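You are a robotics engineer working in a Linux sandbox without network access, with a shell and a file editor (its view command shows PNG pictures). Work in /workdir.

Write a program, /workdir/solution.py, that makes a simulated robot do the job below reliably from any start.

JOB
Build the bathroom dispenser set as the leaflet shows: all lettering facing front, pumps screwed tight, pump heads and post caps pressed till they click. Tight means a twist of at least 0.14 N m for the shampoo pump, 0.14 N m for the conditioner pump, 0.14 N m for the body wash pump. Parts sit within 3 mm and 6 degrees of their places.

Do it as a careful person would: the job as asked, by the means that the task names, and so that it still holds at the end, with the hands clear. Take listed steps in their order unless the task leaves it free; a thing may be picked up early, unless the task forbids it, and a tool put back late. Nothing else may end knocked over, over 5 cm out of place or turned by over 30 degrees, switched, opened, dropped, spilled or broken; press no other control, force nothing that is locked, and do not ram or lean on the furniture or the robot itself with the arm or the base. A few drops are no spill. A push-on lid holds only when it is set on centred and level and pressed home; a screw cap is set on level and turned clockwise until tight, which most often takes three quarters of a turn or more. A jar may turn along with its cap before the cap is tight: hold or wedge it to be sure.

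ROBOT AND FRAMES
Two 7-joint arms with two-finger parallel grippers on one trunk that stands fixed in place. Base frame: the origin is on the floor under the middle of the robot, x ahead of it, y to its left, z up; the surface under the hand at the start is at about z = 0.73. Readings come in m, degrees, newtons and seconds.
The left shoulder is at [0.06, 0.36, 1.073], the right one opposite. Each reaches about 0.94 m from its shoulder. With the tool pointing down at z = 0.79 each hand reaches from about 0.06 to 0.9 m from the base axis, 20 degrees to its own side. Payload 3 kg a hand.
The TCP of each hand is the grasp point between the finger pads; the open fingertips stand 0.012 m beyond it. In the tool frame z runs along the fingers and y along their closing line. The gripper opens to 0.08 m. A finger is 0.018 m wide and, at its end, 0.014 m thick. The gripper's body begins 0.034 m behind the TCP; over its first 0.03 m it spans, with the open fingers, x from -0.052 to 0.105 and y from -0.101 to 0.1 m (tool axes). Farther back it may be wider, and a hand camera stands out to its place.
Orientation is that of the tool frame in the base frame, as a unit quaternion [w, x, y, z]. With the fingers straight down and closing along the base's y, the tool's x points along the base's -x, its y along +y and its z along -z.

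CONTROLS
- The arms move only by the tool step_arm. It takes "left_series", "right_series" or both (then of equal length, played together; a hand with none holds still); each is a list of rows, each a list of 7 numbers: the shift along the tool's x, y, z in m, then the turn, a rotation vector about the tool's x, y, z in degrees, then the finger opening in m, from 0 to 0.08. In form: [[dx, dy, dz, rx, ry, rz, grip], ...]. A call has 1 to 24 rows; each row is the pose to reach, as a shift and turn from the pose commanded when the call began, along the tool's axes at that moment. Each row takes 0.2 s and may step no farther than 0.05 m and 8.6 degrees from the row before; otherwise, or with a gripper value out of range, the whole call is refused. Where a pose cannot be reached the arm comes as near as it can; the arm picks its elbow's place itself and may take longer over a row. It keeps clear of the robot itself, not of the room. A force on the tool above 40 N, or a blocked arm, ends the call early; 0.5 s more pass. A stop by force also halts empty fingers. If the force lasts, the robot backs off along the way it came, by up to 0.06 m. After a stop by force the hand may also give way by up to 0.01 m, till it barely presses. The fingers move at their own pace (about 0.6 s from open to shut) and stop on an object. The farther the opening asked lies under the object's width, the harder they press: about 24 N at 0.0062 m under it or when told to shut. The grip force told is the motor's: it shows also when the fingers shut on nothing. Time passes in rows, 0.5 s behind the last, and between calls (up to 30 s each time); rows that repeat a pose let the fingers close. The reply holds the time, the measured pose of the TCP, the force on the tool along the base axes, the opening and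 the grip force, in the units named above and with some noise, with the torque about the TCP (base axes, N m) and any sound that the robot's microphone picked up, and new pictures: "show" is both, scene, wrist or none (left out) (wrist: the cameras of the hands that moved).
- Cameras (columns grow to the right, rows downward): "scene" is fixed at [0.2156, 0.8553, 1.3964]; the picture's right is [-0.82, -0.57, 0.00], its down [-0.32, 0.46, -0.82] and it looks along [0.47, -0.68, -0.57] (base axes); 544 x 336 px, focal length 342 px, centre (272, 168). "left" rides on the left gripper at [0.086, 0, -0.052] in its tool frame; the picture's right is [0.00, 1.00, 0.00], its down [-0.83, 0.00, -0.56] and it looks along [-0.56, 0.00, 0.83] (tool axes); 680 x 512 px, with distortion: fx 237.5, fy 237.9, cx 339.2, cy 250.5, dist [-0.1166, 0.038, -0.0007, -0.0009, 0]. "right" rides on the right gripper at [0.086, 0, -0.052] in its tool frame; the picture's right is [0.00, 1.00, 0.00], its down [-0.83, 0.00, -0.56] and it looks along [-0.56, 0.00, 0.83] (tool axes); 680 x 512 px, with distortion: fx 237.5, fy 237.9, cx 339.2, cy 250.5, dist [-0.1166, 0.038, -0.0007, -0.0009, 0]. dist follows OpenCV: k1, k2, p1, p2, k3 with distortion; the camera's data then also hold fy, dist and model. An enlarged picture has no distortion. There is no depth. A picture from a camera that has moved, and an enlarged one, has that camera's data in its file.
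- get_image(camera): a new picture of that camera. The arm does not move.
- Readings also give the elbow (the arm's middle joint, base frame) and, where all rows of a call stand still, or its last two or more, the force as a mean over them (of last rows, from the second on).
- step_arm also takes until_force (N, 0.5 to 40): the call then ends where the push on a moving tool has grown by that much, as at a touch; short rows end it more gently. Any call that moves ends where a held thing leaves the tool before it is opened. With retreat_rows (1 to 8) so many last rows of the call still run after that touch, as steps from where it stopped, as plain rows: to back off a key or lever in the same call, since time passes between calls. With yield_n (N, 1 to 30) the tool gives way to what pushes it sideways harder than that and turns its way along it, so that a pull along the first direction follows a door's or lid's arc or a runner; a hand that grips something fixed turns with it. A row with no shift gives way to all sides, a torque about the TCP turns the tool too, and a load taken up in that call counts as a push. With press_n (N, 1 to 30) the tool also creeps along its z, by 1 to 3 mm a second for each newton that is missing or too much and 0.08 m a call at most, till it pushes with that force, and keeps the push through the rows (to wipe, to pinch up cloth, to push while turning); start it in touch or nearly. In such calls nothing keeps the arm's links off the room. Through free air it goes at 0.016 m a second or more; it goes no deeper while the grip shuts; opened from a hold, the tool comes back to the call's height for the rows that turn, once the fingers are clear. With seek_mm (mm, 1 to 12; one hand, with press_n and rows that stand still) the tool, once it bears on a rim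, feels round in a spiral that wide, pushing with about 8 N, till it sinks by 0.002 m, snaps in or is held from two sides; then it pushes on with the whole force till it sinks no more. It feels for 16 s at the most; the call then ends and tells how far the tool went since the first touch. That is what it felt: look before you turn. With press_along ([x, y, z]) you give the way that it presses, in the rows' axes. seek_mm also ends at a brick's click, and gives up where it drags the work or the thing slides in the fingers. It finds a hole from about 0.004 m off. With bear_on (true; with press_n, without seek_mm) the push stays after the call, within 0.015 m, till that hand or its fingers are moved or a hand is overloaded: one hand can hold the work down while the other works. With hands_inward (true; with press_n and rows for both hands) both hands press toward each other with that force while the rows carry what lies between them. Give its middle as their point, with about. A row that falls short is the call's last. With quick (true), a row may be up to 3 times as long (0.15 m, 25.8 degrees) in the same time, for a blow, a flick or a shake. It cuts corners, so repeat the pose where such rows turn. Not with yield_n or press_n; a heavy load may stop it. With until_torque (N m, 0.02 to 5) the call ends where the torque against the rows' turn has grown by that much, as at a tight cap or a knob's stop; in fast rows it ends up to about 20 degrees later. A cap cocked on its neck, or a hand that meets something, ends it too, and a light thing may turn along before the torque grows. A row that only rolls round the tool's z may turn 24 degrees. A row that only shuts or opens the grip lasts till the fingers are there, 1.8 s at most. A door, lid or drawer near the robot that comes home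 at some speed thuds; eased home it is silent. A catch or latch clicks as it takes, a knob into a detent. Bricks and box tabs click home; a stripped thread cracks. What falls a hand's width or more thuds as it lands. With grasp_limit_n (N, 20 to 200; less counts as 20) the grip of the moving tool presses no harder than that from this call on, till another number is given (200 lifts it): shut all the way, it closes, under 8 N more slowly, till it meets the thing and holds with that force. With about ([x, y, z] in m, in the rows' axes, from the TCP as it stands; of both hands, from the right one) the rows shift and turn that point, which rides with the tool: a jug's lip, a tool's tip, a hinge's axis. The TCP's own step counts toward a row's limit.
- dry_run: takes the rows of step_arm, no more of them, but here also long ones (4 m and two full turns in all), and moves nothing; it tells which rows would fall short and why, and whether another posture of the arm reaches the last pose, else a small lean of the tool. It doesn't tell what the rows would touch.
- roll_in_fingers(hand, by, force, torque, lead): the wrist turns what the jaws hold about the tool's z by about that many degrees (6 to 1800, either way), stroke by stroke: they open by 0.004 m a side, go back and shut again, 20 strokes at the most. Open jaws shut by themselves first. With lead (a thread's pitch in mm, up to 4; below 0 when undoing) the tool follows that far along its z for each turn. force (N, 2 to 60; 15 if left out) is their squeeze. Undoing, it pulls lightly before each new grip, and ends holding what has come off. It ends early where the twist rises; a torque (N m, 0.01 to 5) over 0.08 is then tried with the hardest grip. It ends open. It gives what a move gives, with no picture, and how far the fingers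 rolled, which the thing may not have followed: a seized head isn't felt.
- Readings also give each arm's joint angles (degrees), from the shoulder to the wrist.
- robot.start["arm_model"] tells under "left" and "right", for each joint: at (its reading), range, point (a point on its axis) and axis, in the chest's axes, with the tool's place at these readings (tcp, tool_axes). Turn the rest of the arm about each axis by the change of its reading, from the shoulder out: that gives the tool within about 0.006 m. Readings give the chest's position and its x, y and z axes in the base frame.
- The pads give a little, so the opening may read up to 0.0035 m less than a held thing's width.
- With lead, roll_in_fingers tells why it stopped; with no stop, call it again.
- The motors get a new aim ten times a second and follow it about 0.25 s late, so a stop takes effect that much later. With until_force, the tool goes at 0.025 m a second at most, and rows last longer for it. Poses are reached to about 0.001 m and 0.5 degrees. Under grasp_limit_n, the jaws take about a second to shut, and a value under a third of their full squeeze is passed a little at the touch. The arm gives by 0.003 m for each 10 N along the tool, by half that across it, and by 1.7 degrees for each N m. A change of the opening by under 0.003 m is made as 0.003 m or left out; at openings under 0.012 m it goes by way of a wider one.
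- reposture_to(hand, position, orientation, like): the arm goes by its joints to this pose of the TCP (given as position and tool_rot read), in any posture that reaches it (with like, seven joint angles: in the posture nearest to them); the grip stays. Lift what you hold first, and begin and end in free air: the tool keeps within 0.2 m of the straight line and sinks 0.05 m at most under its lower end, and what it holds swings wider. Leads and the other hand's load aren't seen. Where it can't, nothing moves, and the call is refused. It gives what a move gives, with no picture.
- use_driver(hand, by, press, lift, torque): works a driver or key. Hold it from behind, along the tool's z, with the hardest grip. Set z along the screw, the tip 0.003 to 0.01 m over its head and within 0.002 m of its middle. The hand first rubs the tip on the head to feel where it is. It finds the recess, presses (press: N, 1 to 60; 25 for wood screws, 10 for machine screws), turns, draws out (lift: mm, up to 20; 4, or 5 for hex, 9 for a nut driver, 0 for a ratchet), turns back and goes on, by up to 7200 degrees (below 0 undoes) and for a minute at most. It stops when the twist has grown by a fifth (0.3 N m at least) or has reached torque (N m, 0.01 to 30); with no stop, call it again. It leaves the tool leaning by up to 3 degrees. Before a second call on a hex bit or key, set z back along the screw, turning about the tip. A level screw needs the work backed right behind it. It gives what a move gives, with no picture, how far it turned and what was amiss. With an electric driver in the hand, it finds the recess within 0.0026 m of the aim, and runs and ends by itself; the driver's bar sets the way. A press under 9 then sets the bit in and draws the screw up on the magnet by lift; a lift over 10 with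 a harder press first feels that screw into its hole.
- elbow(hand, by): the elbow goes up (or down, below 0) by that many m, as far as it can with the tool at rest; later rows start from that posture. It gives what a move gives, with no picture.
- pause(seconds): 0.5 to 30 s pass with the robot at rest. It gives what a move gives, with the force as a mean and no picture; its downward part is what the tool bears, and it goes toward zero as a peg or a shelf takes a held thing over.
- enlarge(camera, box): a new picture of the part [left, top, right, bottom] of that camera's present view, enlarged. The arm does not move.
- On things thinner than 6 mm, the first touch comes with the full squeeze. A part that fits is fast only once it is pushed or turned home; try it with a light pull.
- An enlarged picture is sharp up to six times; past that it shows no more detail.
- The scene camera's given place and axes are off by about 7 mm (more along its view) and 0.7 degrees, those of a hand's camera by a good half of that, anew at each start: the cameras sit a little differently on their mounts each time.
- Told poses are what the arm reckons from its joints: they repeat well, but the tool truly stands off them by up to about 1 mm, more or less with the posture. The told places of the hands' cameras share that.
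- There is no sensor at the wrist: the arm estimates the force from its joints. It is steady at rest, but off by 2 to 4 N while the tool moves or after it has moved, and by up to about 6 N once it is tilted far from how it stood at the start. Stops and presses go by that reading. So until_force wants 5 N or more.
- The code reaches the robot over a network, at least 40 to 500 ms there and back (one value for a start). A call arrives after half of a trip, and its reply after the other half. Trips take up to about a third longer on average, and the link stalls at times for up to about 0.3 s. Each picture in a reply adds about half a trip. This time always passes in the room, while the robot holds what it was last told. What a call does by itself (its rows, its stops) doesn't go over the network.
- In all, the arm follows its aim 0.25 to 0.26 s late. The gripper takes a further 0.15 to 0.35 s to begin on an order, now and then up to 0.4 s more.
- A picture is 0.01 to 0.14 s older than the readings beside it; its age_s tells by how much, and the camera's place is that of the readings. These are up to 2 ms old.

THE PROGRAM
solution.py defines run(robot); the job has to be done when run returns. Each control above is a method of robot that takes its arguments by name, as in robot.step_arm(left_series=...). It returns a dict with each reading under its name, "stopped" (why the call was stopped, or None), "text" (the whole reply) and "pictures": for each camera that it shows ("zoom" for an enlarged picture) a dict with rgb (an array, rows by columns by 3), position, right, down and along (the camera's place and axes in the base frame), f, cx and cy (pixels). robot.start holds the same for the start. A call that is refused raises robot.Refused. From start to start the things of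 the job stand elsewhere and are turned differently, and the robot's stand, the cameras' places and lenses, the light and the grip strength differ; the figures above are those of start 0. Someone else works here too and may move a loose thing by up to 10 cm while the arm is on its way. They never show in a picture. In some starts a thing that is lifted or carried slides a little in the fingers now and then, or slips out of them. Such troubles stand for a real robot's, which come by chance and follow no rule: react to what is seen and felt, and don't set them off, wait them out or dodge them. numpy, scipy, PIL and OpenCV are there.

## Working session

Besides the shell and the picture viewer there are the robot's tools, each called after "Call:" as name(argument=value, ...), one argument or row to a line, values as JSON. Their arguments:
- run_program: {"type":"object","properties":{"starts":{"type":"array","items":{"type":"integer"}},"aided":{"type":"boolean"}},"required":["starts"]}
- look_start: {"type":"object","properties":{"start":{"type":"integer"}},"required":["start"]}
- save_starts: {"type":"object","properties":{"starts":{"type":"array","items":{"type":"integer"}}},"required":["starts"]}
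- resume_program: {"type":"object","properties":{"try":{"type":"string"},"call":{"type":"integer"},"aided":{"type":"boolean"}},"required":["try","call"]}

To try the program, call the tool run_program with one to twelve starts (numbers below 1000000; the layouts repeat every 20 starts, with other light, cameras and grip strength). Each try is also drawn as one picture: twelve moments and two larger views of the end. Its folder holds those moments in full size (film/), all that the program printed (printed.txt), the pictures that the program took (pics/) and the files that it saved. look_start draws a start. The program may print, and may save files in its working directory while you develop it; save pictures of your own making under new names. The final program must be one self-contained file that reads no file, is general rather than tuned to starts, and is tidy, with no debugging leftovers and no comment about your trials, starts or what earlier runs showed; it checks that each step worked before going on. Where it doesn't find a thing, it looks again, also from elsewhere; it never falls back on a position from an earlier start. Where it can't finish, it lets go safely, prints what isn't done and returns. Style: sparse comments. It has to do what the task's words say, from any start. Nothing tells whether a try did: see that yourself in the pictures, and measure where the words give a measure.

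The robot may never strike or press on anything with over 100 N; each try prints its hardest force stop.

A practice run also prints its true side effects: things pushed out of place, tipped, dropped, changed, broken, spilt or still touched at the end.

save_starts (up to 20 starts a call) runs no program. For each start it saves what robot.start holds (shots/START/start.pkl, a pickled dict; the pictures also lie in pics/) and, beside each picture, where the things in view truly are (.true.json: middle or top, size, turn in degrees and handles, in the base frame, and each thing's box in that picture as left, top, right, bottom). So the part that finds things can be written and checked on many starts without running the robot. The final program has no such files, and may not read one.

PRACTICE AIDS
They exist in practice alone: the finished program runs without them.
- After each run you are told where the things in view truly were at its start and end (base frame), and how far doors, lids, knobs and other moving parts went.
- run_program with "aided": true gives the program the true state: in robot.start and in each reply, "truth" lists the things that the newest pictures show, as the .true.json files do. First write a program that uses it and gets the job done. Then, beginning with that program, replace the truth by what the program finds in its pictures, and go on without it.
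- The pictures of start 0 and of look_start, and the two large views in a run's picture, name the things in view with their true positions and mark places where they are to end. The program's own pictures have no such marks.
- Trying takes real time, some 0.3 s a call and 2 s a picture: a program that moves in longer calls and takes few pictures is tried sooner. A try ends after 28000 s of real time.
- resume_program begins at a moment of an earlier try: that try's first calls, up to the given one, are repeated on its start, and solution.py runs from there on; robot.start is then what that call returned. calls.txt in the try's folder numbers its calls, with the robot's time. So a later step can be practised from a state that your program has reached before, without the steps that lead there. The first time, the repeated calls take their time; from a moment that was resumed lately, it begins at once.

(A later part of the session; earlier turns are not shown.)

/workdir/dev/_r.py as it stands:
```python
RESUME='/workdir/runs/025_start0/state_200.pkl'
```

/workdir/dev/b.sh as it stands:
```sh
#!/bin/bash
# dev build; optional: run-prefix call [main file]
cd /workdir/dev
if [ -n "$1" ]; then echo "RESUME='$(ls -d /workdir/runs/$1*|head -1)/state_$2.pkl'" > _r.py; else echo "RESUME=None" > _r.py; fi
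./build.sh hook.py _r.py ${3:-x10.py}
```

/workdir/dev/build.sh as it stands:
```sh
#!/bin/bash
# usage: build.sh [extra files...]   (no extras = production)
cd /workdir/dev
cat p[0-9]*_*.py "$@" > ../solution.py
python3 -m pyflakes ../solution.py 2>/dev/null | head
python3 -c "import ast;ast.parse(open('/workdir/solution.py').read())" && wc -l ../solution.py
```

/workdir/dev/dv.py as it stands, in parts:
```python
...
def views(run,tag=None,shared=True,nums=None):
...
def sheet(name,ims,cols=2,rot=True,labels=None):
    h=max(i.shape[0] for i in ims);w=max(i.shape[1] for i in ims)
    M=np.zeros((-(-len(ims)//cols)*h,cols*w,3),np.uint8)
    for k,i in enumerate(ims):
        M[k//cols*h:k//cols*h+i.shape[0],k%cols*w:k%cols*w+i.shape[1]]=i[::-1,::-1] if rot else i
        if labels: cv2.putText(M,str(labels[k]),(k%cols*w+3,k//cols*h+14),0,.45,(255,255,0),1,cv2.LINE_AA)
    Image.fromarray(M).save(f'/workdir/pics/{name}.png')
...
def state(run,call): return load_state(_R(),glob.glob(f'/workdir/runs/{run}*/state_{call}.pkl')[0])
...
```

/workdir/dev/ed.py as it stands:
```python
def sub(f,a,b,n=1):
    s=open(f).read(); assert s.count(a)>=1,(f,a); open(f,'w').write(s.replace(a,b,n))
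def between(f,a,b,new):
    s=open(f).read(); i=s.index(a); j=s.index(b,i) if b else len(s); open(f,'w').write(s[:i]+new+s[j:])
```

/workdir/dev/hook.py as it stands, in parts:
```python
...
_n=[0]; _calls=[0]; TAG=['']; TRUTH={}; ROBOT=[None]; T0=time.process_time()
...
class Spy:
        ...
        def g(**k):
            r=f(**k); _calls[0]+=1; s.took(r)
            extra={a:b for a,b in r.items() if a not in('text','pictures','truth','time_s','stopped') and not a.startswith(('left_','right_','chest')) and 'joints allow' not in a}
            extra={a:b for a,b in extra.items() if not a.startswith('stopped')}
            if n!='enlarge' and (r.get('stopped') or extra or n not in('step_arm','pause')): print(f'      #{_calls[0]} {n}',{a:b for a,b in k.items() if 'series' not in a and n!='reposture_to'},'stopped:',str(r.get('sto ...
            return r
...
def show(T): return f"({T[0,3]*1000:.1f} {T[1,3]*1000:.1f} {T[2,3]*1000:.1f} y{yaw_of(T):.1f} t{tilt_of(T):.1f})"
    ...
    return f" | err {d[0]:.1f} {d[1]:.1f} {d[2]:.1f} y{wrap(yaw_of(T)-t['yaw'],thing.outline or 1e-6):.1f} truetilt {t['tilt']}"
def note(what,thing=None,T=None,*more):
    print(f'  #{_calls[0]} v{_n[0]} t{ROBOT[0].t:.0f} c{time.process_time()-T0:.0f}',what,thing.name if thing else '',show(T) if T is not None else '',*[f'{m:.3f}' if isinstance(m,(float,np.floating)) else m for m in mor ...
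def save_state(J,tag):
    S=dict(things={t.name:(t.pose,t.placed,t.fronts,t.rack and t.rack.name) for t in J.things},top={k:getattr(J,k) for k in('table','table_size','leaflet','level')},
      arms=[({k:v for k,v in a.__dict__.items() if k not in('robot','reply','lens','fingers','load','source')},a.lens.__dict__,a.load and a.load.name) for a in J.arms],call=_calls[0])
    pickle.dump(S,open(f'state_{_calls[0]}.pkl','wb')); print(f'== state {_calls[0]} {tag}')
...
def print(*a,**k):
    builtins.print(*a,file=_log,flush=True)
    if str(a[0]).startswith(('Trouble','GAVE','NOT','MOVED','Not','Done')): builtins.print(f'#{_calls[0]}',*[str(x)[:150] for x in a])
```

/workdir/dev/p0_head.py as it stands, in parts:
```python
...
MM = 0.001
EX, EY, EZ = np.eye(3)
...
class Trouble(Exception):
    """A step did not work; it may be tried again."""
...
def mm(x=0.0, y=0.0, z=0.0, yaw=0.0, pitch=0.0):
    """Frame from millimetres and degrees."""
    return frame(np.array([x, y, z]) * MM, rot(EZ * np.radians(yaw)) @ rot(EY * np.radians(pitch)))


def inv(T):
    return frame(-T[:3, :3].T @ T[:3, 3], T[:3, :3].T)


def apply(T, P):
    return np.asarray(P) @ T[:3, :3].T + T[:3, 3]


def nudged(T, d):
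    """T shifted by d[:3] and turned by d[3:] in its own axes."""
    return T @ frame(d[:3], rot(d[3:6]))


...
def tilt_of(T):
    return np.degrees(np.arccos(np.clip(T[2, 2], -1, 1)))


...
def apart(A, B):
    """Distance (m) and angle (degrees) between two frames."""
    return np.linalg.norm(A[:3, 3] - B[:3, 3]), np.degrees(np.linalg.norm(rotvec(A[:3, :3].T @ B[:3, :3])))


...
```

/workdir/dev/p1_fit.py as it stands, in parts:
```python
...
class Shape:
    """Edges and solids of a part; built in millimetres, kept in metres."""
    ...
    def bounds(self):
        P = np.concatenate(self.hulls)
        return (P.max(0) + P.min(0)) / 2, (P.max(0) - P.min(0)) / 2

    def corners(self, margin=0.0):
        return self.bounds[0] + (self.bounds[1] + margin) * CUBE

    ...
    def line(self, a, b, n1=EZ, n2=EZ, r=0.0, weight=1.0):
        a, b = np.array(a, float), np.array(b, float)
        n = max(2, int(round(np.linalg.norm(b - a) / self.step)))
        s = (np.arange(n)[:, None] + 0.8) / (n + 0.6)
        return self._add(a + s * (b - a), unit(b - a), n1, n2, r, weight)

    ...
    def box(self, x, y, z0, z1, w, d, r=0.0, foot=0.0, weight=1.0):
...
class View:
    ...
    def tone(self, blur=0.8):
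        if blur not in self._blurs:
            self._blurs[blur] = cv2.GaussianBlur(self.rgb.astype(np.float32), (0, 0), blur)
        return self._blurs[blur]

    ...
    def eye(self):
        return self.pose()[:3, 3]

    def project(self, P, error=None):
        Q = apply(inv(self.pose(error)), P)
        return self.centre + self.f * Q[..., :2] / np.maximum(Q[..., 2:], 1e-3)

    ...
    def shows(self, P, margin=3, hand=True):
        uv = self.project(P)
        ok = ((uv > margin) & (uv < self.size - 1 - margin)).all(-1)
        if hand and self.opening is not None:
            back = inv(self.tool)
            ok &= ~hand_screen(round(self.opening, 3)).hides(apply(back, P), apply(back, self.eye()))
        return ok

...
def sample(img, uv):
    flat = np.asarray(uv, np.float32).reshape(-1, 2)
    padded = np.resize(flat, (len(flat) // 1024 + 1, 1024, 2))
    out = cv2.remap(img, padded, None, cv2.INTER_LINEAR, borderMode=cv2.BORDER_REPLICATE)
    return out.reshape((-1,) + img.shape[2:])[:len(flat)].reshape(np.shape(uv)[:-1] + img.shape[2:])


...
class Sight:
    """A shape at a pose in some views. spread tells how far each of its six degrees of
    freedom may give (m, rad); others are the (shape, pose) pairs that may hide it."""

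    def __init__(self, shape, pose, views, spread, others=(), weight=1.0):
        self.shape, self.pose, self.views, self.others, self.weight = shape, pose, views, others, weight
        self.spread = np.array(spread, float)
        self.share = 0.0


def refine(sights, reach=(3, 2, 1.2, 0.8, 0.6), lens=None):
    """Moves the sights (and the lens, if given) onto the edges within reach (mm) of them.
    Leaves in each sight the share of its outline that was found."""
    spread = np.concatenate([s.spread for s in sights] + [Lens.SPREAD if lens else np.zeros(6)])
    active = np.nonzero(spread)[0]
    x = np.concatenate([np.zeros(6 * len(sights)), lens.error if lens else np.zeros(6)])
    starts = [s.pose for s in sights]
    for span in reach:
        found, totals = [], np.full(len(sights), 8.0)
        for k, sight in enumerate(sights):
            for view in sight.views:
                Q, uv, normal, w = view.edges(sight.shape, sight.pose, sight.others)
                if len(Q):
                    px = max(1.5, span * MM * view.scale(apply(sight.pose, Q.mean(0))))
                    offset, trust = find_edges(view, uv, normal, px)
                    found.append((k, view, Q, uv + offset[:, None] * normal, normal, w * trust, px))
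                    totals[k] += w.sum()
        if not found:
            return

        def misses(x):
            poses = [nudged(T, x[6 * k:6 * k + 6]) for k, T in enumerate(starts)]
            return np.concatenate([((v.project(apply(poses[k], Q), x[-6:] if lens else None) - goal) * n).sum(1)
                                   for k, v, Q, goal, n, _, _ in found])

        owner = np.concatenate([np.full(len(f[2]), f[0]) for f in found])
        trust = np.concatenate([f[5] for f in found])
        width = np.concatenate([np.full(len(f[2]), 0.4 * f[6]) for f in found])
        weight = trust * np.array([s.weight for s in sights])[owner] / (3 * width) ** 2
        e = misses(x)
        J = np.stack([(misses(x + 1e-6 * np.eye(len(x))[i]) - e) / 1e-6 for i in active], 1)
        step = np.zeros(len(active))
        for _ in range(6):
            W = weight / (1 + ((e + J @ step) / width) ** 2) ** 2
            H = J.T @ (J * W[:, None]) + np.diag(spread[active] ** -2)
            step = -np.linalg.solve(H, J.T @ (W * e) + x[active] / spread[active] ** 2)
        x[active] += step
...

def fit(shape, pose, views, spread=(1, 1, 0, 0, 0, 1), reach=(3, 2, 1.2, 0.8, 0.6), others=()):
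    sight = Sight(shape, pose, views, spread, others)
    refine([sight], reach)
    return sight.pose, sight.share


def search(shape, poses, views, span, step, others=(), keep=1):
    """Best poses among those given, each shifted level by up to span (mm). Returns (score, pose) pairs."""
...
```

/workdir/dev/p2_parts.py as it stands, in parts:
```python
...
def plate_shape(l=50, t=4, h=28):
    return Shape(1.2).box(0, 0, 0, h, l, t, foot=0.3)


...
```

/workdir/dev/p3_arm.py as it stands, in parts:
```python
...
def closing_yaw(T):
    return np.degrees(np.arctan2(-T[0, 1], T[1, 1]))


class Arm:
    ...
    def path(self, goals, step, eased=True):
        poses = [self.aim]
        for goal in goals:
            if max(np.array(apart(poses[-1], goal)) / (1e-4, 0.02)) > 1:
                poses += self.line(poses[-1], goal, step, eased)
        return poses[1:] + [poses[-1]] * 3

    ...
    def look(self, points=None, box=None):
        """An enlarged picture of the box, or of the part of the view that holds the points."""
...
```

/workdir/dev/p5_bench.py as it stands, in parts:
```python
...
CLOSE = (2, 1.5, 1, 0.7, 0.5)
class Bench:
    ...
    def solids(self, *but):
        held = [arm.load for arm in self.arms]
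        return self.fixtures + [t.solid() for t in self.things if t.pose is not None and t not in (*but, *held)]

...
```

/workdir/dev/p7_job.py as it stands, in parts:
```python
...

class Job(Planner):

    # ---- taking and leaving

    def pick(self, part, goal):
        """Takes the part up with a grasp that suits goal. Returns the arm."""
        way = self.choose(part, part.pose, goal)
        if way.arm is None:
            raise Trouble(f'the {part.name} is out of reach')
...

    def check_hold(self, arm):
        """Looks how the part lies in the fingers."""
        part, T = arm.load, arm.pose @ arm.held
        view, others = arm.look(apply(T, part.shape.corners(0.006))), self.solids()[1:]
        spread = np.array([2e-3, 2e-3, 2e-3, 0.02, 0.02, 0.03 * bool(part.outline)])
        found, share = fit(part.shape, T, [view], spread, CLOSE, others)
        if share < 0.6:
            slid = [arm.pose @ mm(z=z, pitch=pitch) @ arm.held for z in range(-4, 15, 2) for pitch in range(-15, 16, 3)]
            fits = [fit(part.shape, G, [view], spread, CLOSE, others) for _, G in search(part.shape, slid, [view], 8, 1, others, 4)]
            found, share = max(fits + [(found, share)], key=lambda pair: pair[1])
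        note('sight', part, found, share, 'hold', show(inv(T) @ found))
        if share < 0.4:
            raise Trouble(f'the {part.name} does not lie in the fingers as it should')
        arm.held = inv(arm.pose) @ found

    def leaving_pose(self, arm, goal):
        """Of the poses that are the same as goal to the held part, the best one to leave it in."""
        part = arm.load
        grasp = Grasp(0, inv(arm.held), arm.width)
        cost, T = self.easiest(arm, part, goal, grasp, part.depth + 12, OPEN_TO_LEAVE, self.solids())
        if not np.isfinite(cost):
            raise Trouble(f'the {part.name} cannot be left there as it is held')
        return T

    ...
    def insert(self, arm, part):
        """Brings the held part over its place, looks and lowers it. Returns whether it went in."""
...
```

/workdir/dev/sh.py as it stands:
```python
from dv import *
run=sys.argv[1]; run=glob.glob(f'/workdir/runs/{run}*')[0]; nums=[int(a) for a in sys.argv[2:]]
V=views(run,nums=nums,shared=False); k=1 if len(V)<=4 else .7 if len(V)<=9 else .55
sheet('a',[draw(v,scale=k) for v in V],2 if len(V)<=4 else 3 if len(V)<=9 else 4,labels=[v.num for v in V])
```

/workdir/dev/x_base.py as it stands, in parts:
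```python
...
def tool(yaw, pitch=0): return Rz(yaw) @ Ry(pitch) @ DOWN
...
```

```bash
cd /workdir/dev; grep -h "hold" ../runs/025_*/log.txt ../runs/026*/log.txt | sed 's/.*sight//; s/([0-9. -]*y[-0-9.]* t[0-9.]*)//' | cut -c1-130; python3 sh.py 026 35 36 39 42 50 51
```

```text
 shampoo bottle  0.814 hold (-0.1 0.4 0.3 y-0.4 t0.1)  | err 0.1 -0.4 1.2 y-0.2 truetilt 0
 conditioner bottle  0.807 hold (0.6 0.1 0.1 y0.2 t0.1)  | err -0.9 -0.9 1.4 y0.4 truetilt 0
 body wash bottle  0.717 hold (0.7 -0.3 -0.1 y0.1 t0.3)  | err -0.7 -0.6 1.1 y0.0 truetilt 0
 lock bar  0.854 hold (0.1 0.5 -0.2 y-0.1 t0.3)  | err -0.5 -0.2 -0.9 y-0.5 truetilt 0
 left post cap  0.738 hold (0.7 0.3 0.0 y0.0 t0.1)  | err 1.0 0.1 -0.2 y0.0 truetilt 0
 right post cap  0.801 hold (0.7 0.3 -0.2 y-0.0 t0.3)  | err 0.6 -0.4 -0.4 y-0.0 truetilt 0
 shampoo pump  0.843 hold (0.5 0.2 0.1 y0.0 t0.5)  | err 0.8 -0.4 -0.8 y0.0 truetilt 0
 stand  0.780 hold (-0.2 -0.1 0.2 y-0.1 t0.0)  | err -1.0 1.1 0.2 y0.2 truetilt 0
 shampoo bottle  0.841 hold (2.8 0.5 -7.8 y-0.2 t2.4)  | err -0.0 0.3 1.8 y0.1 truetilt 2
 conditioner bottle  0.847 hold (0.9 0.4 -5.4 y-0.0 t1.1)  | err 0.0 0.4 1.2 y0.0 truetilt 2
 body wash bottle  0.764 hold (-0.4 0.1 0.2 y-0.2 t0.1)  | err -0.5 -0.6 1.5 y-0.1 truetilt 0
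 lock bar  0.845 hold (-0.0 -0.5 -0.3 y-0.3 t0.2)  | err -0.1 -0.4 -0.4 y-0.0 truetilt 0
 left post cap  0.731 hold (0.6 0.9 0.2 y0.0 t0.3)  | err -0.5 1.4 0.2 y0.0 truetilt 1
 right post cap  0.812 hold (0.6 0.3 -0.2 y-0.0 t0.4)  | err 0.1 1.0 -0.4 y0.0 truetilt 0
 shampoo pump  0.825 hold (0.5 0.5 -0.1 y0.0 t0.3)  | err 0.6 0.3 -0.4 y-0.0 truetilt 0
 stand  0.932 hold (0.2 -0.1 -0.3 y0.0 t0.6)  | err 0.6 -0.5 0.6 y-0.2 truetilt 0
 shampoo bottle  0.833 hold (-0.7 0.6 0.6 y-0.4 t0.1)  | err 1.4 0.3 1.8 y-0.5 truetilt 0
 conditioner bottle  0.801 hold (-0.0 -0.0 0.5 y0.0 t0.3)  | err 0.4 -0.4 0.6 y0.1 truetilt 0
 body wash bottle  0.768 hold (-0.4 0.8 0.3 y0.2 t0.1)  | err 0.5 -0.4 1.8 y0.3 truetilt 0
 lock bar  0.771 hold (0.3 0.4 -0.4 y-0.2 t0.3)  | err 1.2 -0.7 0.6 y0.2 truetilt 0
 left post cap  0.750 hold (1.1 0.5 -0.9 y-0.0 t0.1)  | err 1.4 -1.0 0.2 y0.0 truetilt 0
 right post cap  0.743 hold (0.9 -0.1 -0.8 y-0.0 t0.1)  | err 1.4 0.3 0.1 y-0.0 truetilt 0
 shampoo pump  0.809 hold (0.7 0.2 -0.2 y0.0 t0.1)  | err 1.1 -1.1 -1.0 y0.0 truetilt 0
 conditioner bottle  0.812 hold (0.5 -0.1 0.6 y0.1 t0.2)  | err 0.6 -0.6 2.0 y-0.1 truetilt 0
 stand  0.857 hold (-0.1 0.1 -0.1 y0.1 t0.4)  | err 0.3 -0.1 0.8 y0.3 truetilt 0
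 shampoo bottle  0.827 hold (-0.9 -0.1 0.6 y-0.4 t0.1)  | err 0.6 0.5 1.3 y0.1 truetilt 0
 conditioner bottle  0.841 hold (-0.8 0.2 0.4 y-0.0 t0.1)  | err 0.1 0.5 1.4 y-0.6 truetilt 0
 body wash bottle  0.792 hold (-0.1 -0.0 0.9 y-0.1 t0.0)  | err 0.2 -0.2 2.0 y-0.2 truetilt 0
 body wash bottle  0.705 hold (-0.4 0.3 0.0 y0.1 t0.2)  | err -0.1 -0.1 1.7 y-0.6 truetilt 0
 lock bar  0.799 hold (0.0 0.2 -0.5 y-0.2 t0.2)  | err 0.2 -0.3 0.4 y0.1 truetilt 0
 left post cap  0.760 hold (0.9 0.1 -0.3 y-0.0 t0.2)  | err 1.4 -0.2 -0.5 y-0.0 truetilt 0
 right post cap  0.779 hold (0.7 0.4 -0.7 y0.0 t0.3)  | err 1.1 -0.5 -0.1 y0.0 truetilt 0
 shampoo pump  0.796 hold (0.3 0.2 0.3 y0.0 t0.3)  | err 1.5 -0.9 -0.5 y-0.0 truetilt 0
 shampoo pump  0.849 hold (0.6 0.0 -0.0 y0.0 t0.5)  | err 1.0 -0.3 -1.4 y0.0 truetilt 0
 conditioner pump  0.854 hold (0.5 0.6 0.0 y0.0 t0.5)  | err 1.2 -0.9 -0.6 y0.0 truetilt 0
 body wash pump  0.765 hold (0.3 0.5 0.2 y-0.0 t0.5)  | err 1.3 -0.6 -0.5 y0.0 truetilt 0
 shampoo pump head  0.624 hold (-0.1 0.2 -0.2 y-0.2 t0.2)  | err 0.3 -0.2 -0.1 y0.1 truetilt 0
 conditioner pump head  0.709 hold (0.0 -0.5 -0.2 y-0.0 t0.7)  | err -0.5 0.8 -0.2 y-0.3 truetilt 0
 body wash pump head  0.613 hold (-3.3 -2.3 3.7 y-0.1 t0.1)  | err 2.3 2.1 4.2 y-0.4 truetilt 0
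 body wash pump head  0.620 hold (1.0 0.8 -0.1 y0.8 t2.9)  | err 1.6 1.6 3.0 y0.8 truetilt 0
 body wash pump head  0.598 hold (1.7 2.0 -4.1 y-0.2 t3.3)  | err -0.8 -1.5 -0.1 y0.7 truetilt 3
 shampoo name plate  0.876 hold (-0.1 0.2 0.4 y0.1 t0.2)  | err -0.4 -0.7 0.5 y-0.3 truetilt 0
 body wash name plate  0.835 hold (-0.4 0.4 0.4 y-0.0 t0.1)  | err -0.2 -0.7 0.4 y-0.2 truetilt 0
 conditioner name plate  0.872 hold (-0.8 -0.0 0.8 y-0.1 t0.5)  | err 0.3 -0.7 0.5 y0.3 truetilt 0
```

View /workdir/pics/a.png

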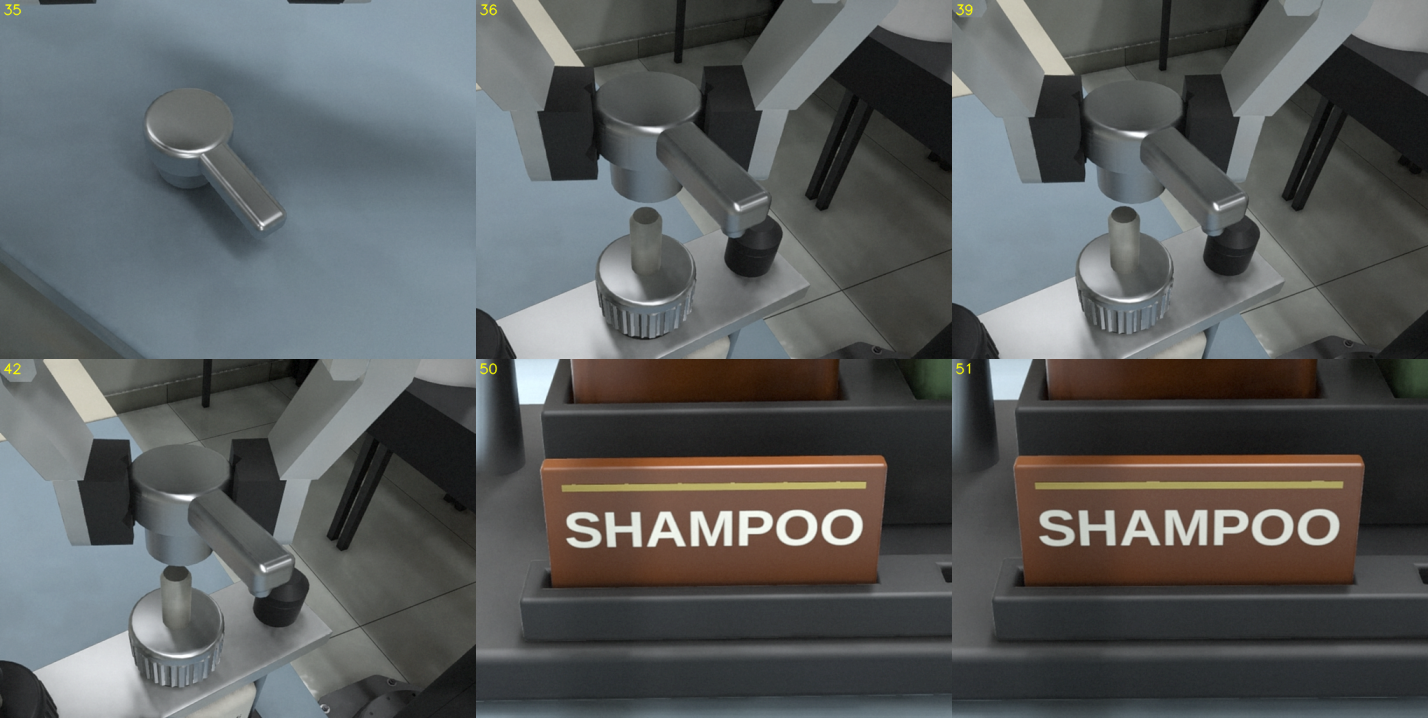

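```bash
cd /workdir/dev; cat > t45.py <<'E'
from dv import *
import re
ims=[]
for run,num in (('026',47),('026',53),('026',58),('023',2)):
    d=glob.glob(f'/workdir/runs/{run}*')[0]; v=views(d,nums=[num])[0]
    f=d+'/log.txt' if os.path.exists(d+'/log.txt') else None
    if not f: continue
    l=[l for l in open(f) if f' v{num} ' in l and 'sight' in l][0]; x,y,z,yaw=map(float,re.search(r'\(([-\d.]+) ([-\d.]+) ([-\d.]+) y([-\d.]+)',l).groups())
    T=mm(x,y,z,yaw)
    P=np.array([[(x,-2,z) for x in np.arange(-28,28,.1)] for z in np.arange(31,-1,-.1)])*MM
    im=sample(v.tone(),v.project(apply(T,P))).astype(np.uint8); ims.append(im)
    prof=im[:,200:360].mean(1); g=np.abs(np.gradient(prof,axis=0)).sum(1)
    print([round(31-k*.1,1) for k in range(1,110) if g[k]>g[k-1] and g[k]>=g[k+1] and g[k]>4])
    prof=im[68:74].mean(0); g=np.abs(np.gradient(prof,axis=0)).sum(1)
    print([round(-28+k*.1,1) for k in range(1,559) if g[k]>g[k-1] and g[k]>=g[k+1] and g[k]>8])
sheet('a',ims,3,rot=False)
E
python3 t45.py
```

```text
[29.7, 28.4, 28.1, 25.6, 24.5, 20.9]
[-24.9, 24.9]
[29.9, 28.0, 25.8, 24.6, 20.7]
[-24.8, 24.8]
[29.8, 28.5, 28.1, 25.7, 24.5, 20.2]
[-24.9, 25.0]
```

```bash
cd /workdir/dev; cat > /tmp/e.py <<'E'
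import sys; sys.path.insert(0,'/workdir/dev')
from ed import *
sub('p2_parts.py',"""    return Shape(1.2).box(0, 0, 0, h, l, t, foot=0.3)
""","""    s = Shape(1.2).box(0, 0, 0, h, l, t, foot=0.3)
    for stripe in (24.4, 25.55):
        s.line((-21, -t / 2, stripe), (21, -t / 2, stripe), -EY, -EY, weight=0.5)
    return s
""")
sub('p1_fit.py','''    freedom may give (m, rad); others are the (shape, pose) pairs that may hide it."""

    def __init__(self, shape, pose, views, spread, others=(), weight=1.0):
        self.shape, self.pose, self.views, self.others, self.weight = shape, pose, views, others, weight
        self.spread = np.array(spread, float)
        self.share = 0.0
''','''    freedom may give (m, rad), in the axes of pivot; others are the (shape, pose) pairs that may hide it."""

    def __init__(self, shape, pose, views, spread, others=(), pivot=np.eye(4)):
        self.shape, self.pose, self.views, self.others, self.pivot = shape, pose, views, others, pivot
        self.spread, self.share = np.array(spread, float), 0.0
''')
sub('p1_fit.py',"""    starts = [s.pose for s in sights]
""","""    starts = [(s.pose @ s.pivot, inv(s.pivot)) for s in sights]

    def moved(x):
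        return [nudged(T, x[6 * k:6 * k + 6]) @ back for k, (T, back) in enumerate(starts)]

""")
sub('p1_fit.py',"poses = [nudged(T, x[6 * k:6 * k + 6]) for k, T in enumerate(starts)]","poses = moved(x)")
sub('p1_fit.py',"weight = trust * np.array([s.weight for s in sights])[owner] / (3 * width) ** 2","weight = trust / (3 * width) ** 2")
sub('p1_fit.py',"""        for k, sight in enumerate(sights):
            sight.pose = nudged(starts[k], x[6 * k:6 * k + 6])
            sight.share = near[owner == k].sum() / totals[k]
""","""        for k, (sight, T) in enumerate(zip(sights, moved(x))):
            sight.pose, sight.share = T, near[owner == k].sum() / totals[k]
""")
sub('p1_fit.py',"""reach=(3, 2, 1.2, 0.8, 0.6), others=()):
    sight = Sight(shape, pose, views, spread, others)""","""reach=(3, 2, 1.2, 0.8, 0.6), others=(), pivot=np.eye(4)):
    sight = Sight(shape, pose, views, spread, others, pivot)""")
between('p7_job.py',"    def check_hold(self","    def leaving_pose",'''    def check_hold(self, arm):
        """Looks how the part lies in the fingers: as it did, or slid and tipped."""
        part, T = arm.load, arm.pose @ arm.held
        view, others = arm.look(apply(T, part.shape.corners(0.008))), self.solids()[1:]
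        note('HOLD', part, T, view, others, arm.pose)
        found, share = fit_in_hand(part, T, view, others)
        note('sight', part, found, share, 'hold', show(inv(T) @ found))
        if share < 0.4:
            raise Trouble(f'the {part.name} does not lie in the fingers as it should')
        arm.held = inv(arm.pose) @ found

''')
sub('p7_job.py',"class Job(Planner):",'''def fit_in_hand(part, T, view, others):
    """The pose of a held part that was at T, and the share of its outline that shows."""
    jaws, turn = mm(*view.tool[:3, 3] / MM, closing_yaw(view.tool)), 0.02 * bool(part.outline)
    found, share = fit(part.shape, T, [view], (7e-4, 7e-4, 6e-5, 2e-3, 2e-3, turn), CLOSE[1:], others, inv(T) @ jaws)
    slid = [jaws @ mm(z=z, pitch=pitch) @ inv(jaws) @ T for z in np.arange(-15, 6, 1.5) for pitch in range(-12, 13, 3)]
    fits = [fit(part.shape, G, [view], (3e-4, 4e-4, 2e-3, 5e-3, 0.03, turn), CLOSE[1:], others, inv(G) @ jaws)
            for _, G in search(part.shape, slid, [view], 1.5, 0.75, others, 4)]
    best = max(fits, key=lambda pair: pair[1])
    note('holdfits', None, None, share, best[1], show(inv(T) @ best[0]))
    return best if best[1] > share + 0.07 else (found, share)


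class Job(Planner):''')
sub('hook.py',"def note(what,thing=None,T=None,*more):\n","""def note(what,thing=None,T=None,*more):
    if what=='HOLD':
        names={id(v):k for k,v in globals().items() if isinstance(v,Shape)}
        return pickle.dump(dict(name=thing.name,T=T,others=[(names[id(s)],O) for s,O in more[1] if id(s) in names],truth=ROBOT[0].__dict__.get('seen')),open(f'hold_{_n[0]}.pkl','wb'))
""")
E
python3 /tmp/e.py; cat > t46.py <<'E'
from dv import *
import dv,re
def note(w,th,T,*a): print('      ',*[round(float(x),2) if not isinstance(x,str) else x for x in a],end=' ')
dv.note=note
pat=r'\(([-\d.]+) ([-\d.]+) ([-\d.]+) y([-\d.]+) t([-\d.]+)\)'
J=state('026',200)
for d in sys.argv[1:]:
    d=glob.glob(f'/workdir/runs/{d}*')[0]
    for l in open(d+'/log.txt'):
        if ' hold ' in l:
            num=int(re.search(r' v(\d+) ',l).group(1)); name=l.split('sight ')[1].split(' (')[0]; part=[t for t in J.things if t.name==name][0]
            F,D=[list(map(float,g)) for g in re.findall(pat,l)]
            v=views(d,nums=[num])[0]
            Fm=mm(*F[:4]); T=Fm@inv(mm(*D[:4]))
            t0=time.time(); G,s=fit_in_hand(part,T,v,[]); e=np.array(list(map(float,l.split('err')[1].split()[:3])))
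            print(name,'old',D,e,'new',round(s,2),np.round(e+(apply(G,part.shape.bounds[0])-apply(Fm,part.shape.bounds[0]))*1000,1),round(tilt_of(G),1),round(time.time()-t0,1))
E
python3 t46.py 026 025_start1 | cut -c1-200
```

```text
       0.83 0.85 (0.23 0.03 0.18 yaw 0.00 tilt 0.70) shampoo pump old [0.6, 0.0, -0.0, 0.0, 0.5] [ 1.  -0.3 -1.4] new 0.83 [ 0.8  0.1 -1.4] 0.0 0.4
       0.85 0.83 (0.58 0.62 -0.07 yaw 0.00 tilt 0.62) conditioner pump old [0.5, 0.6, 0.0, 0.0, 0.5] [ 1.2 -0.9 -0.6] new 0.85 [ 0.9 -0.5 -0.6] 0.0 0.4
       0.76 0.74 (0.55 0.55 0.12 yaw -0.00 tilt 0.42) body wash pump old [0.3, 0.5, 0.2, -0.0, 0.5] [ 1.3 -0.6 -0.5] new 0.76 [ 1.4 -0.8 -0.7] 0.0 0.4
       0.63 0.64 (1.61 -2.46 1.43 yaw 0.31 tilt 2.92) shampoo pump head old [-0.1, 0.2, -0.2, -0.2, 0.2] [ 0.3 -0.2 -0.1] new 0.63 [0.2 0.1 0.1] 0.0 0.3
       0.68 0.76 (0.32 0.03 -0.07 yaw -0.07 tilt 2.81) conditioner pump head old [0.0, -0.5, -0.2, -0.0, 0.7] [-0.5  0.8 -0.2] new 0.76 [-0.6  0.7 -0.6] 2.8 0.3
       0.61 0.62 (-0.32 -0.02 -0.17 yaw -0.18 tilt 0.67) body wash pump head old [-3.3, -2.3, 3.7, -0.1, 0.1] [2.3 2.1 4.2] new 0.61 [-0.2 -0.7  0.5] 0.0 0.3
       0.58 0.6 (1.09 1.15 -0.24 yaw 0.49 tilt 2.62) body wash pump head old [1.0, 0.8, -0.1, 0.8, 2.9] [1.6 1.6 3. ] new 0.58 [2.6 2.4 3.1] 0.0 0.3
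       0.54 0.54 (-0.04 -0.10 -0.13 yaw 0.22 tilt 0.42) body wash pump head old [1.7, 2.0, -4.1, -0.2, 3.3] [-0.8 -1.5 -0.1] new 0.54 [0.6 0.8 4. ] 0.0 0.3
       0.9 0.92 (-0.05 0.54 0.39 yaw -0.09 tilt 2.18) shampoo name plate old [-0.1, 0.2, 0.4, 0.1, 0.2] [-0.4 -0.7  0.5] new 0.9 [-0.5 -0.8  0.1] 0.0 0.3
       0.61 0.86 (-0.35 0.76 0.43 yaw 0.53 tilt 1.37) body wash name plate old [-0.4, 0.4, 0.4, -0.0, 0.1] [-0.2 -0.7  0.4] new 0.86 [-0.3 -0.7  0.4] 1.4 0.3
       0.51 0.8 (-0.94 1.82 0.85 yaw 0.20 tilt 4.22) conditioner name plate old [-0.8, -0.0, 0.8, -0.1, 0.5] [ 0.3 -0.7  0.5] new 0.8 [ 0.5 -1.5  0.5] 4.2 0.3
       0.82 0.81 (0.22 -0.04 0.38 yaw -0.14 tilt 0.30) stand old [-0.2, -0.1, 0.2, -0.1, 0.0] [-1.   1.1  0.2] new 0.82 [-0.8  0.9  0. ] 0.0 0.6
       0.45 0.77 (3.19 0.33 -7.63 yaw -0.12 tilt 2.97) shampoo bottle old [2.8, 0.5, -7.8, -0.2, 2.4] [-0.   0.3  1.8] new 0.77 [-1.7  2.6  1.9] 3.0 0.3
       0.54 0.8 (1.13 0.36 -5.54 yaw 0.12 tilt 1.14) conditioner bottle old [0.9, 0.4, -5.4, -0.0, 1.1] [0.  0.4 1.2] new 0.8 [-0.6  1.2  1. ] 1.1 0.3
       0.75 0.77 (-0.42 0.12 0.22 yaw -0.11 tilt 0.26) body wash bottle old [-0.4, 0.1, 0.2, -0.2, 0.1] [-0.5 -0.6  1.5] new 0.75 [-0.4 -0.7  1.3] 0.0 0.3
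       0.83 0.86 (-0.22 -0.53 -0.23 yaw -0.34 tilt 0.09) lock bar old [-0.0, -0.5, -0.3, -0.3, 0.2] [-0.1 -0.4 -0.4] new 0.83 [-0.3 -0.1 -0.1] 0.0 0.4
       0.62 0.74 (1.09 1.04 0.04 yaw 0.00 tilt 0.48) left post cap old [0.6, 0.9, 0.2, 0.0, 0.3] [-0.5  1.4  0.2] new 0.74 [-0.3  1.8  0. ] 0.5 0.3
       0.82 0.83 (0.15 0.28 0.08 yaw 0.00 tilt 0.41) right post cap old [0.6, 0.3, -0.2, -0.0, 0.4] [ 0.1  1.  -0.4] new 0.82 [-0.3  0.7 -0.2] 0.0 0.3
       0.8 0.84 (0.19 0.51 0.07 yaw -0.00 tilt 0.56) shampoo pump old [0.5, 0.5, -0.1, 0.0, 0.3] [ 0.6  0.3 -0.4] new 0.8 [ 0.1  0.3 -0.3] 0.0 0.4
```

```bash
cd /workdir/dev; cat > /tmp/e.py <<'E'
import sys; sys.path.insert(0,'/workdir/dev')
from ed import *
between('p7_job.py',"def fit_in_hand","class Job",'''def fit_in_hand(part, T, view, others):
    """The pose of a held part that was at T and may have slid or tipped, and the share of its outline that shows."""
    jaws, turn = mm(*view.tool[:3, 3] / MM, closing_yaw(view.tool)), 0.02 * bool(part.outline)
    slid = [jaws @ mm(z=z, pitch=pitch) @ inv(jaws) @ T for z in np.arange(-15, 6) for pitch in range(-12, 13, 3)]
    guesses = [(T, 2e-3)] + [(G, 0.02) for _, G in search(part.shape, slid, [view], 0, 1.5, others, 4)]
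    fits = [fit(part.shape, G, [view], (1e-4, 7e-4, 2e-3, tip / 3, tip, turn), CLOSE, others, inv(G) @ jaws)
            for G, tip in guesses]
    note('holdfits', None, None, *[f'{s:.2f}/{apart(G, T)[1]:.1f}' for G, s in fits])
    return max(fits, key=lambda pair: pair[1] - 0.035 * apart(pair[0], T)[1])


''')
E
python3 /tmp/e.py; python3 t46.py 026 025_start1 025_start2| cut -c1-200
```

```text
       0.82/0.0 0.84/0.6 0.78/1.7 0.58/2.8 0.47/8.8 shampoo pump old [0.6, 0.0, -0.0, 0.0, 0.5] [ 1.  -0.3 -1.4] new 0.82 [ 0.7  0.2 -1.3] 0.0 0.7
       0.84/0.0 0.85/0.6 0.70/2.4 0.48/8.9 0.61/2.7 conditioner pump old [0.5, 0.6, 0.0, 0.0, 0.5] [ 1.2 -0.9 -0.6] new 0.84 [ 0.9 -0.5 -0.6] 0.0 0.7
       0.79/0.0 0.79/0.4 0.62/2.8 0.45/8.8 0.62/2.4 body wash pump old [0.3, 0.5, 0.2, -0.0, 0.5] [ 1.3 -0.6 -0.5] new 0.79 [ 1.1 -0.3 -0.5] 0.0 0.5
       0.63/0.3 0.67/2.9 0.62/0.3 0.62/0.3 0.67/2.8 shampoo pump head old [-0.1, 0.2, -0.2, -0.2, 0.2] [ 0.3 -0.2 -0.1] new 0.63 [0.3 0.  0. ] 0.0 0.5
       0.63/0.0 0.66/8.7 0.55/11.9 0.73/6.2 0.51/8.8 conditioner pump head old [0.0, -0.5, -0.2, -0.0, 0.7] [-0.5  0.8 -0.2] new 0.63 [-0.4  0.3  0.1] 0.0 0.5
       0.60/0.1 0.61/0.3 0.60/2.6 0.43/2.7 0.44/3.1 body wash pump head old [-3.3, -2.3, 3.7, -0.1, 0.1] [2.3 2.1 4.2] new 0.61 [-0.2 -0.7  0.4] 0.3 0.5
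       0.57/0.0 0.57/0.2 0.58/2.6 0.61/2.6 0.56/3.2 body wash pump head old [1.0, 0.8, -0.1, 0.8, 2.9] [1.6 1.6 3. ] new 0.57 [2.8 2.5 3.3] 0.0 0.5
       0.54/0.4 0.51/6.2 0.57/3.0 0.55/0.4 0.51/6.2 body wash pump head old [1.7, 2.0, -4.1, -0.2, 3.3] [-0.8 -1.5 -0.1] new 0.55 [0.6 0.7 3.9] 0.2 0.4
       0.91/0.1 0.74/6.0 0.91/2.1 0.86/2.3 0.91/0.3 shampoo name plate old [-0.1, 0.2, 0.4, 0.1, 0.2] [-0.4 -0.7  0.5] new 0.91 [-0.5 -0.5  0.5] 0.0 0.5
       0.87/0.2 0.86/1.8 0.77/2.5 0.71/5.9 0.65/5.7 body wash name plate old [-0.4, 0.4, 0.4, -0.0, 0.1] [-0.2 -0.7  0.4] new 0.87 [-0.3 -0.3  0.5] 0.0 0.4
       0.91/0.1 0.79/2.7 0.91/0.3 0.74/5.5 0.83/2.6 conditioner name plate old [-0.8, -0.0, 0.8, -0.1, 0.5] [ 0.3 -0.7  0.5] new 0.91 [ 0.2 -0.7  0.5] 0.0 0.4
       0.81/0.1 0.81/0.1 0.81/0.2 0.81/0.1 0.78/0.5 stand old [-0.2, -0.1, 0.2, -0.1, 0.0] [-1.   1.1  0.2] new 0.81 [-0.9  1.   0.2] 0.0 0.8
       0.47/0.0 0.82/1.9 0.70/1.0 0.69/1.0 0.56/5.7 shampoo bottle old [2.8, 0.5, -7.8, -0.2, 2.4] [-0.   0.3  1.8] new 0.82 [-1.4  1.8  1.5] 1.9 0.4
       0.55/0.0 0.71/0.6 0.71/1.8 0.72/0.6 0.71/1.8 conditioner bottle old [0.9, 0.4, -5.4, -0.0, 1.1] [0.  0.4 1.2] new 0.72 [-0.4  0.8  1. ] 0.6 0.4
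       0.76/0.1 0.76/0.3 0.78/0.3 0.71/0.2 0.57/0.3 body wash bottle old [-0.4, 0.1, 0.2, -0.2, 0.1] [-0.5 -0.6  1.5] new 0.78 [-0.4 -0.8  1.5] 0.3 0.4
       0.84/0.3 0.85/0.3 0.85/0.3 0.85/0.3 0.85/0.3 lock bar old [-0.0, -0.5, -0.3, -0.3, 0.2] [-0.1 -0.4 -0.4] new 0.85 [-0.1 -0.4 -0.4] 0.1 0.5
       0.69/0.0 0.49/2.8 0.69/0.2 0.61/2.8 0.56/2.8 left post cap old [0.6, 0.9, 0.2, 0.0, 0.3] [-0.5  1.4  0.2] new 0.69 [-0.7  0.8  0.2] 0.2 0.4
       0.82/0.0 0.82/0.3 0.81/2.3 0.61/2.5 0.55/5.9 right post cap old [0.6, 0.3, -0.2, -0.0, 0.4] [ 0.1  1.  -0.4] new 0.82 [-0.4  0.6 -0.1] 0.0 0.4
       0.78/0.0 0.85/0.4 0.68/3.0 0.55/2.8 0.54/6.0 shampoo pump old [0.5, 0.5, -0.1, 0.0, 0.3] [ 0.6  0.3 -0.4] new 0.85 [ 0.4  0.3 -0.2] 0.4 0.4
       0.83/0.1 0.87/0.2 0.87/0.2 0.86/0.2 0.79/0.9 stand old [0.2, -0.1, -0.3, 0.0, 0.6] [ 0.6 -0.5  0.6] new 0.87 [ 0.4 -0.4  0.7] 0.2 0.9
       0.77/0.2 0.81/0.6 0.82/0.6 0.39/5.6 0.82/0.7 shampoo bottle old [-0.7, 0.6, 0.6, -0.4, 0.1] [1.4 0.3 1.8] new 0.82 [ 1.3 -0.1  1.7] 0.6 0.4
       0.79/0.0 0.82/0.2 0.80/0.1 0.84/0.2 0.78/0.1 conditioner bottle old [-0.0, -0.0, 0.5, 0.0, 0.3] [ 0.4 -0.4  0.6] new 0.84 [ 0.3 -0.4  0.6] 0.2 0.4
       0.75/0.1 0.73/0.3 0.74/0.3 0.33/5.6 0.74/0.3 body wash bottle old [-0.4, 0.8, 0.3, 0.2, 0.1] [ 0.5 -0.4  1.8] new 0.75 [ 0.4 -0.7  1.7] 0.0 0.4
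       0.73/0.1 0.73/0.1 0.75/0.1 0.73/0.5 0.44/2.7 lock bar old [0.3, 0.4, -0.4, -0.2, 0.3] [ 1.2 -0.7  0.6] new 0.75 [ 1.2 -0.4  1. ] 0.0 0.4
       0.71/0.0 0.67/0.2 0.62/2.5 0.65/2.7 0.60/2.7 left post cap old [1.1, 0.5, -0.9, -0.0, 0.1] [ 1.4 -1.   0.2] new 0.71 [ 0.3 -1.   0.8] 0.0 0.4
       0.75/0.0 0.69/0.3 0.58/2.6 0.72/2.6 0.68/2.6 right post cap old [0.9, -0.1, -0.8, -0.0, 0.1] [1.4 0.3 0.1] new 0.75 [0.5 0.3 0.7] 0.0 0.4
       0.76/0.0 0.78/0.3 0.53/2.7 0.67/2.4 0.46/8.9 shampoo pump old [0.7, 0.2, -0.2, 0.0, 0.1] [ 1.1 -1.1 -1. ] new 0.78 [ 0.7 -0.8 -0.7] 0.3 0.4
```

```bash
cd /workdir/dev; ./b.sh
```

```text
1810 ../solution.py
```

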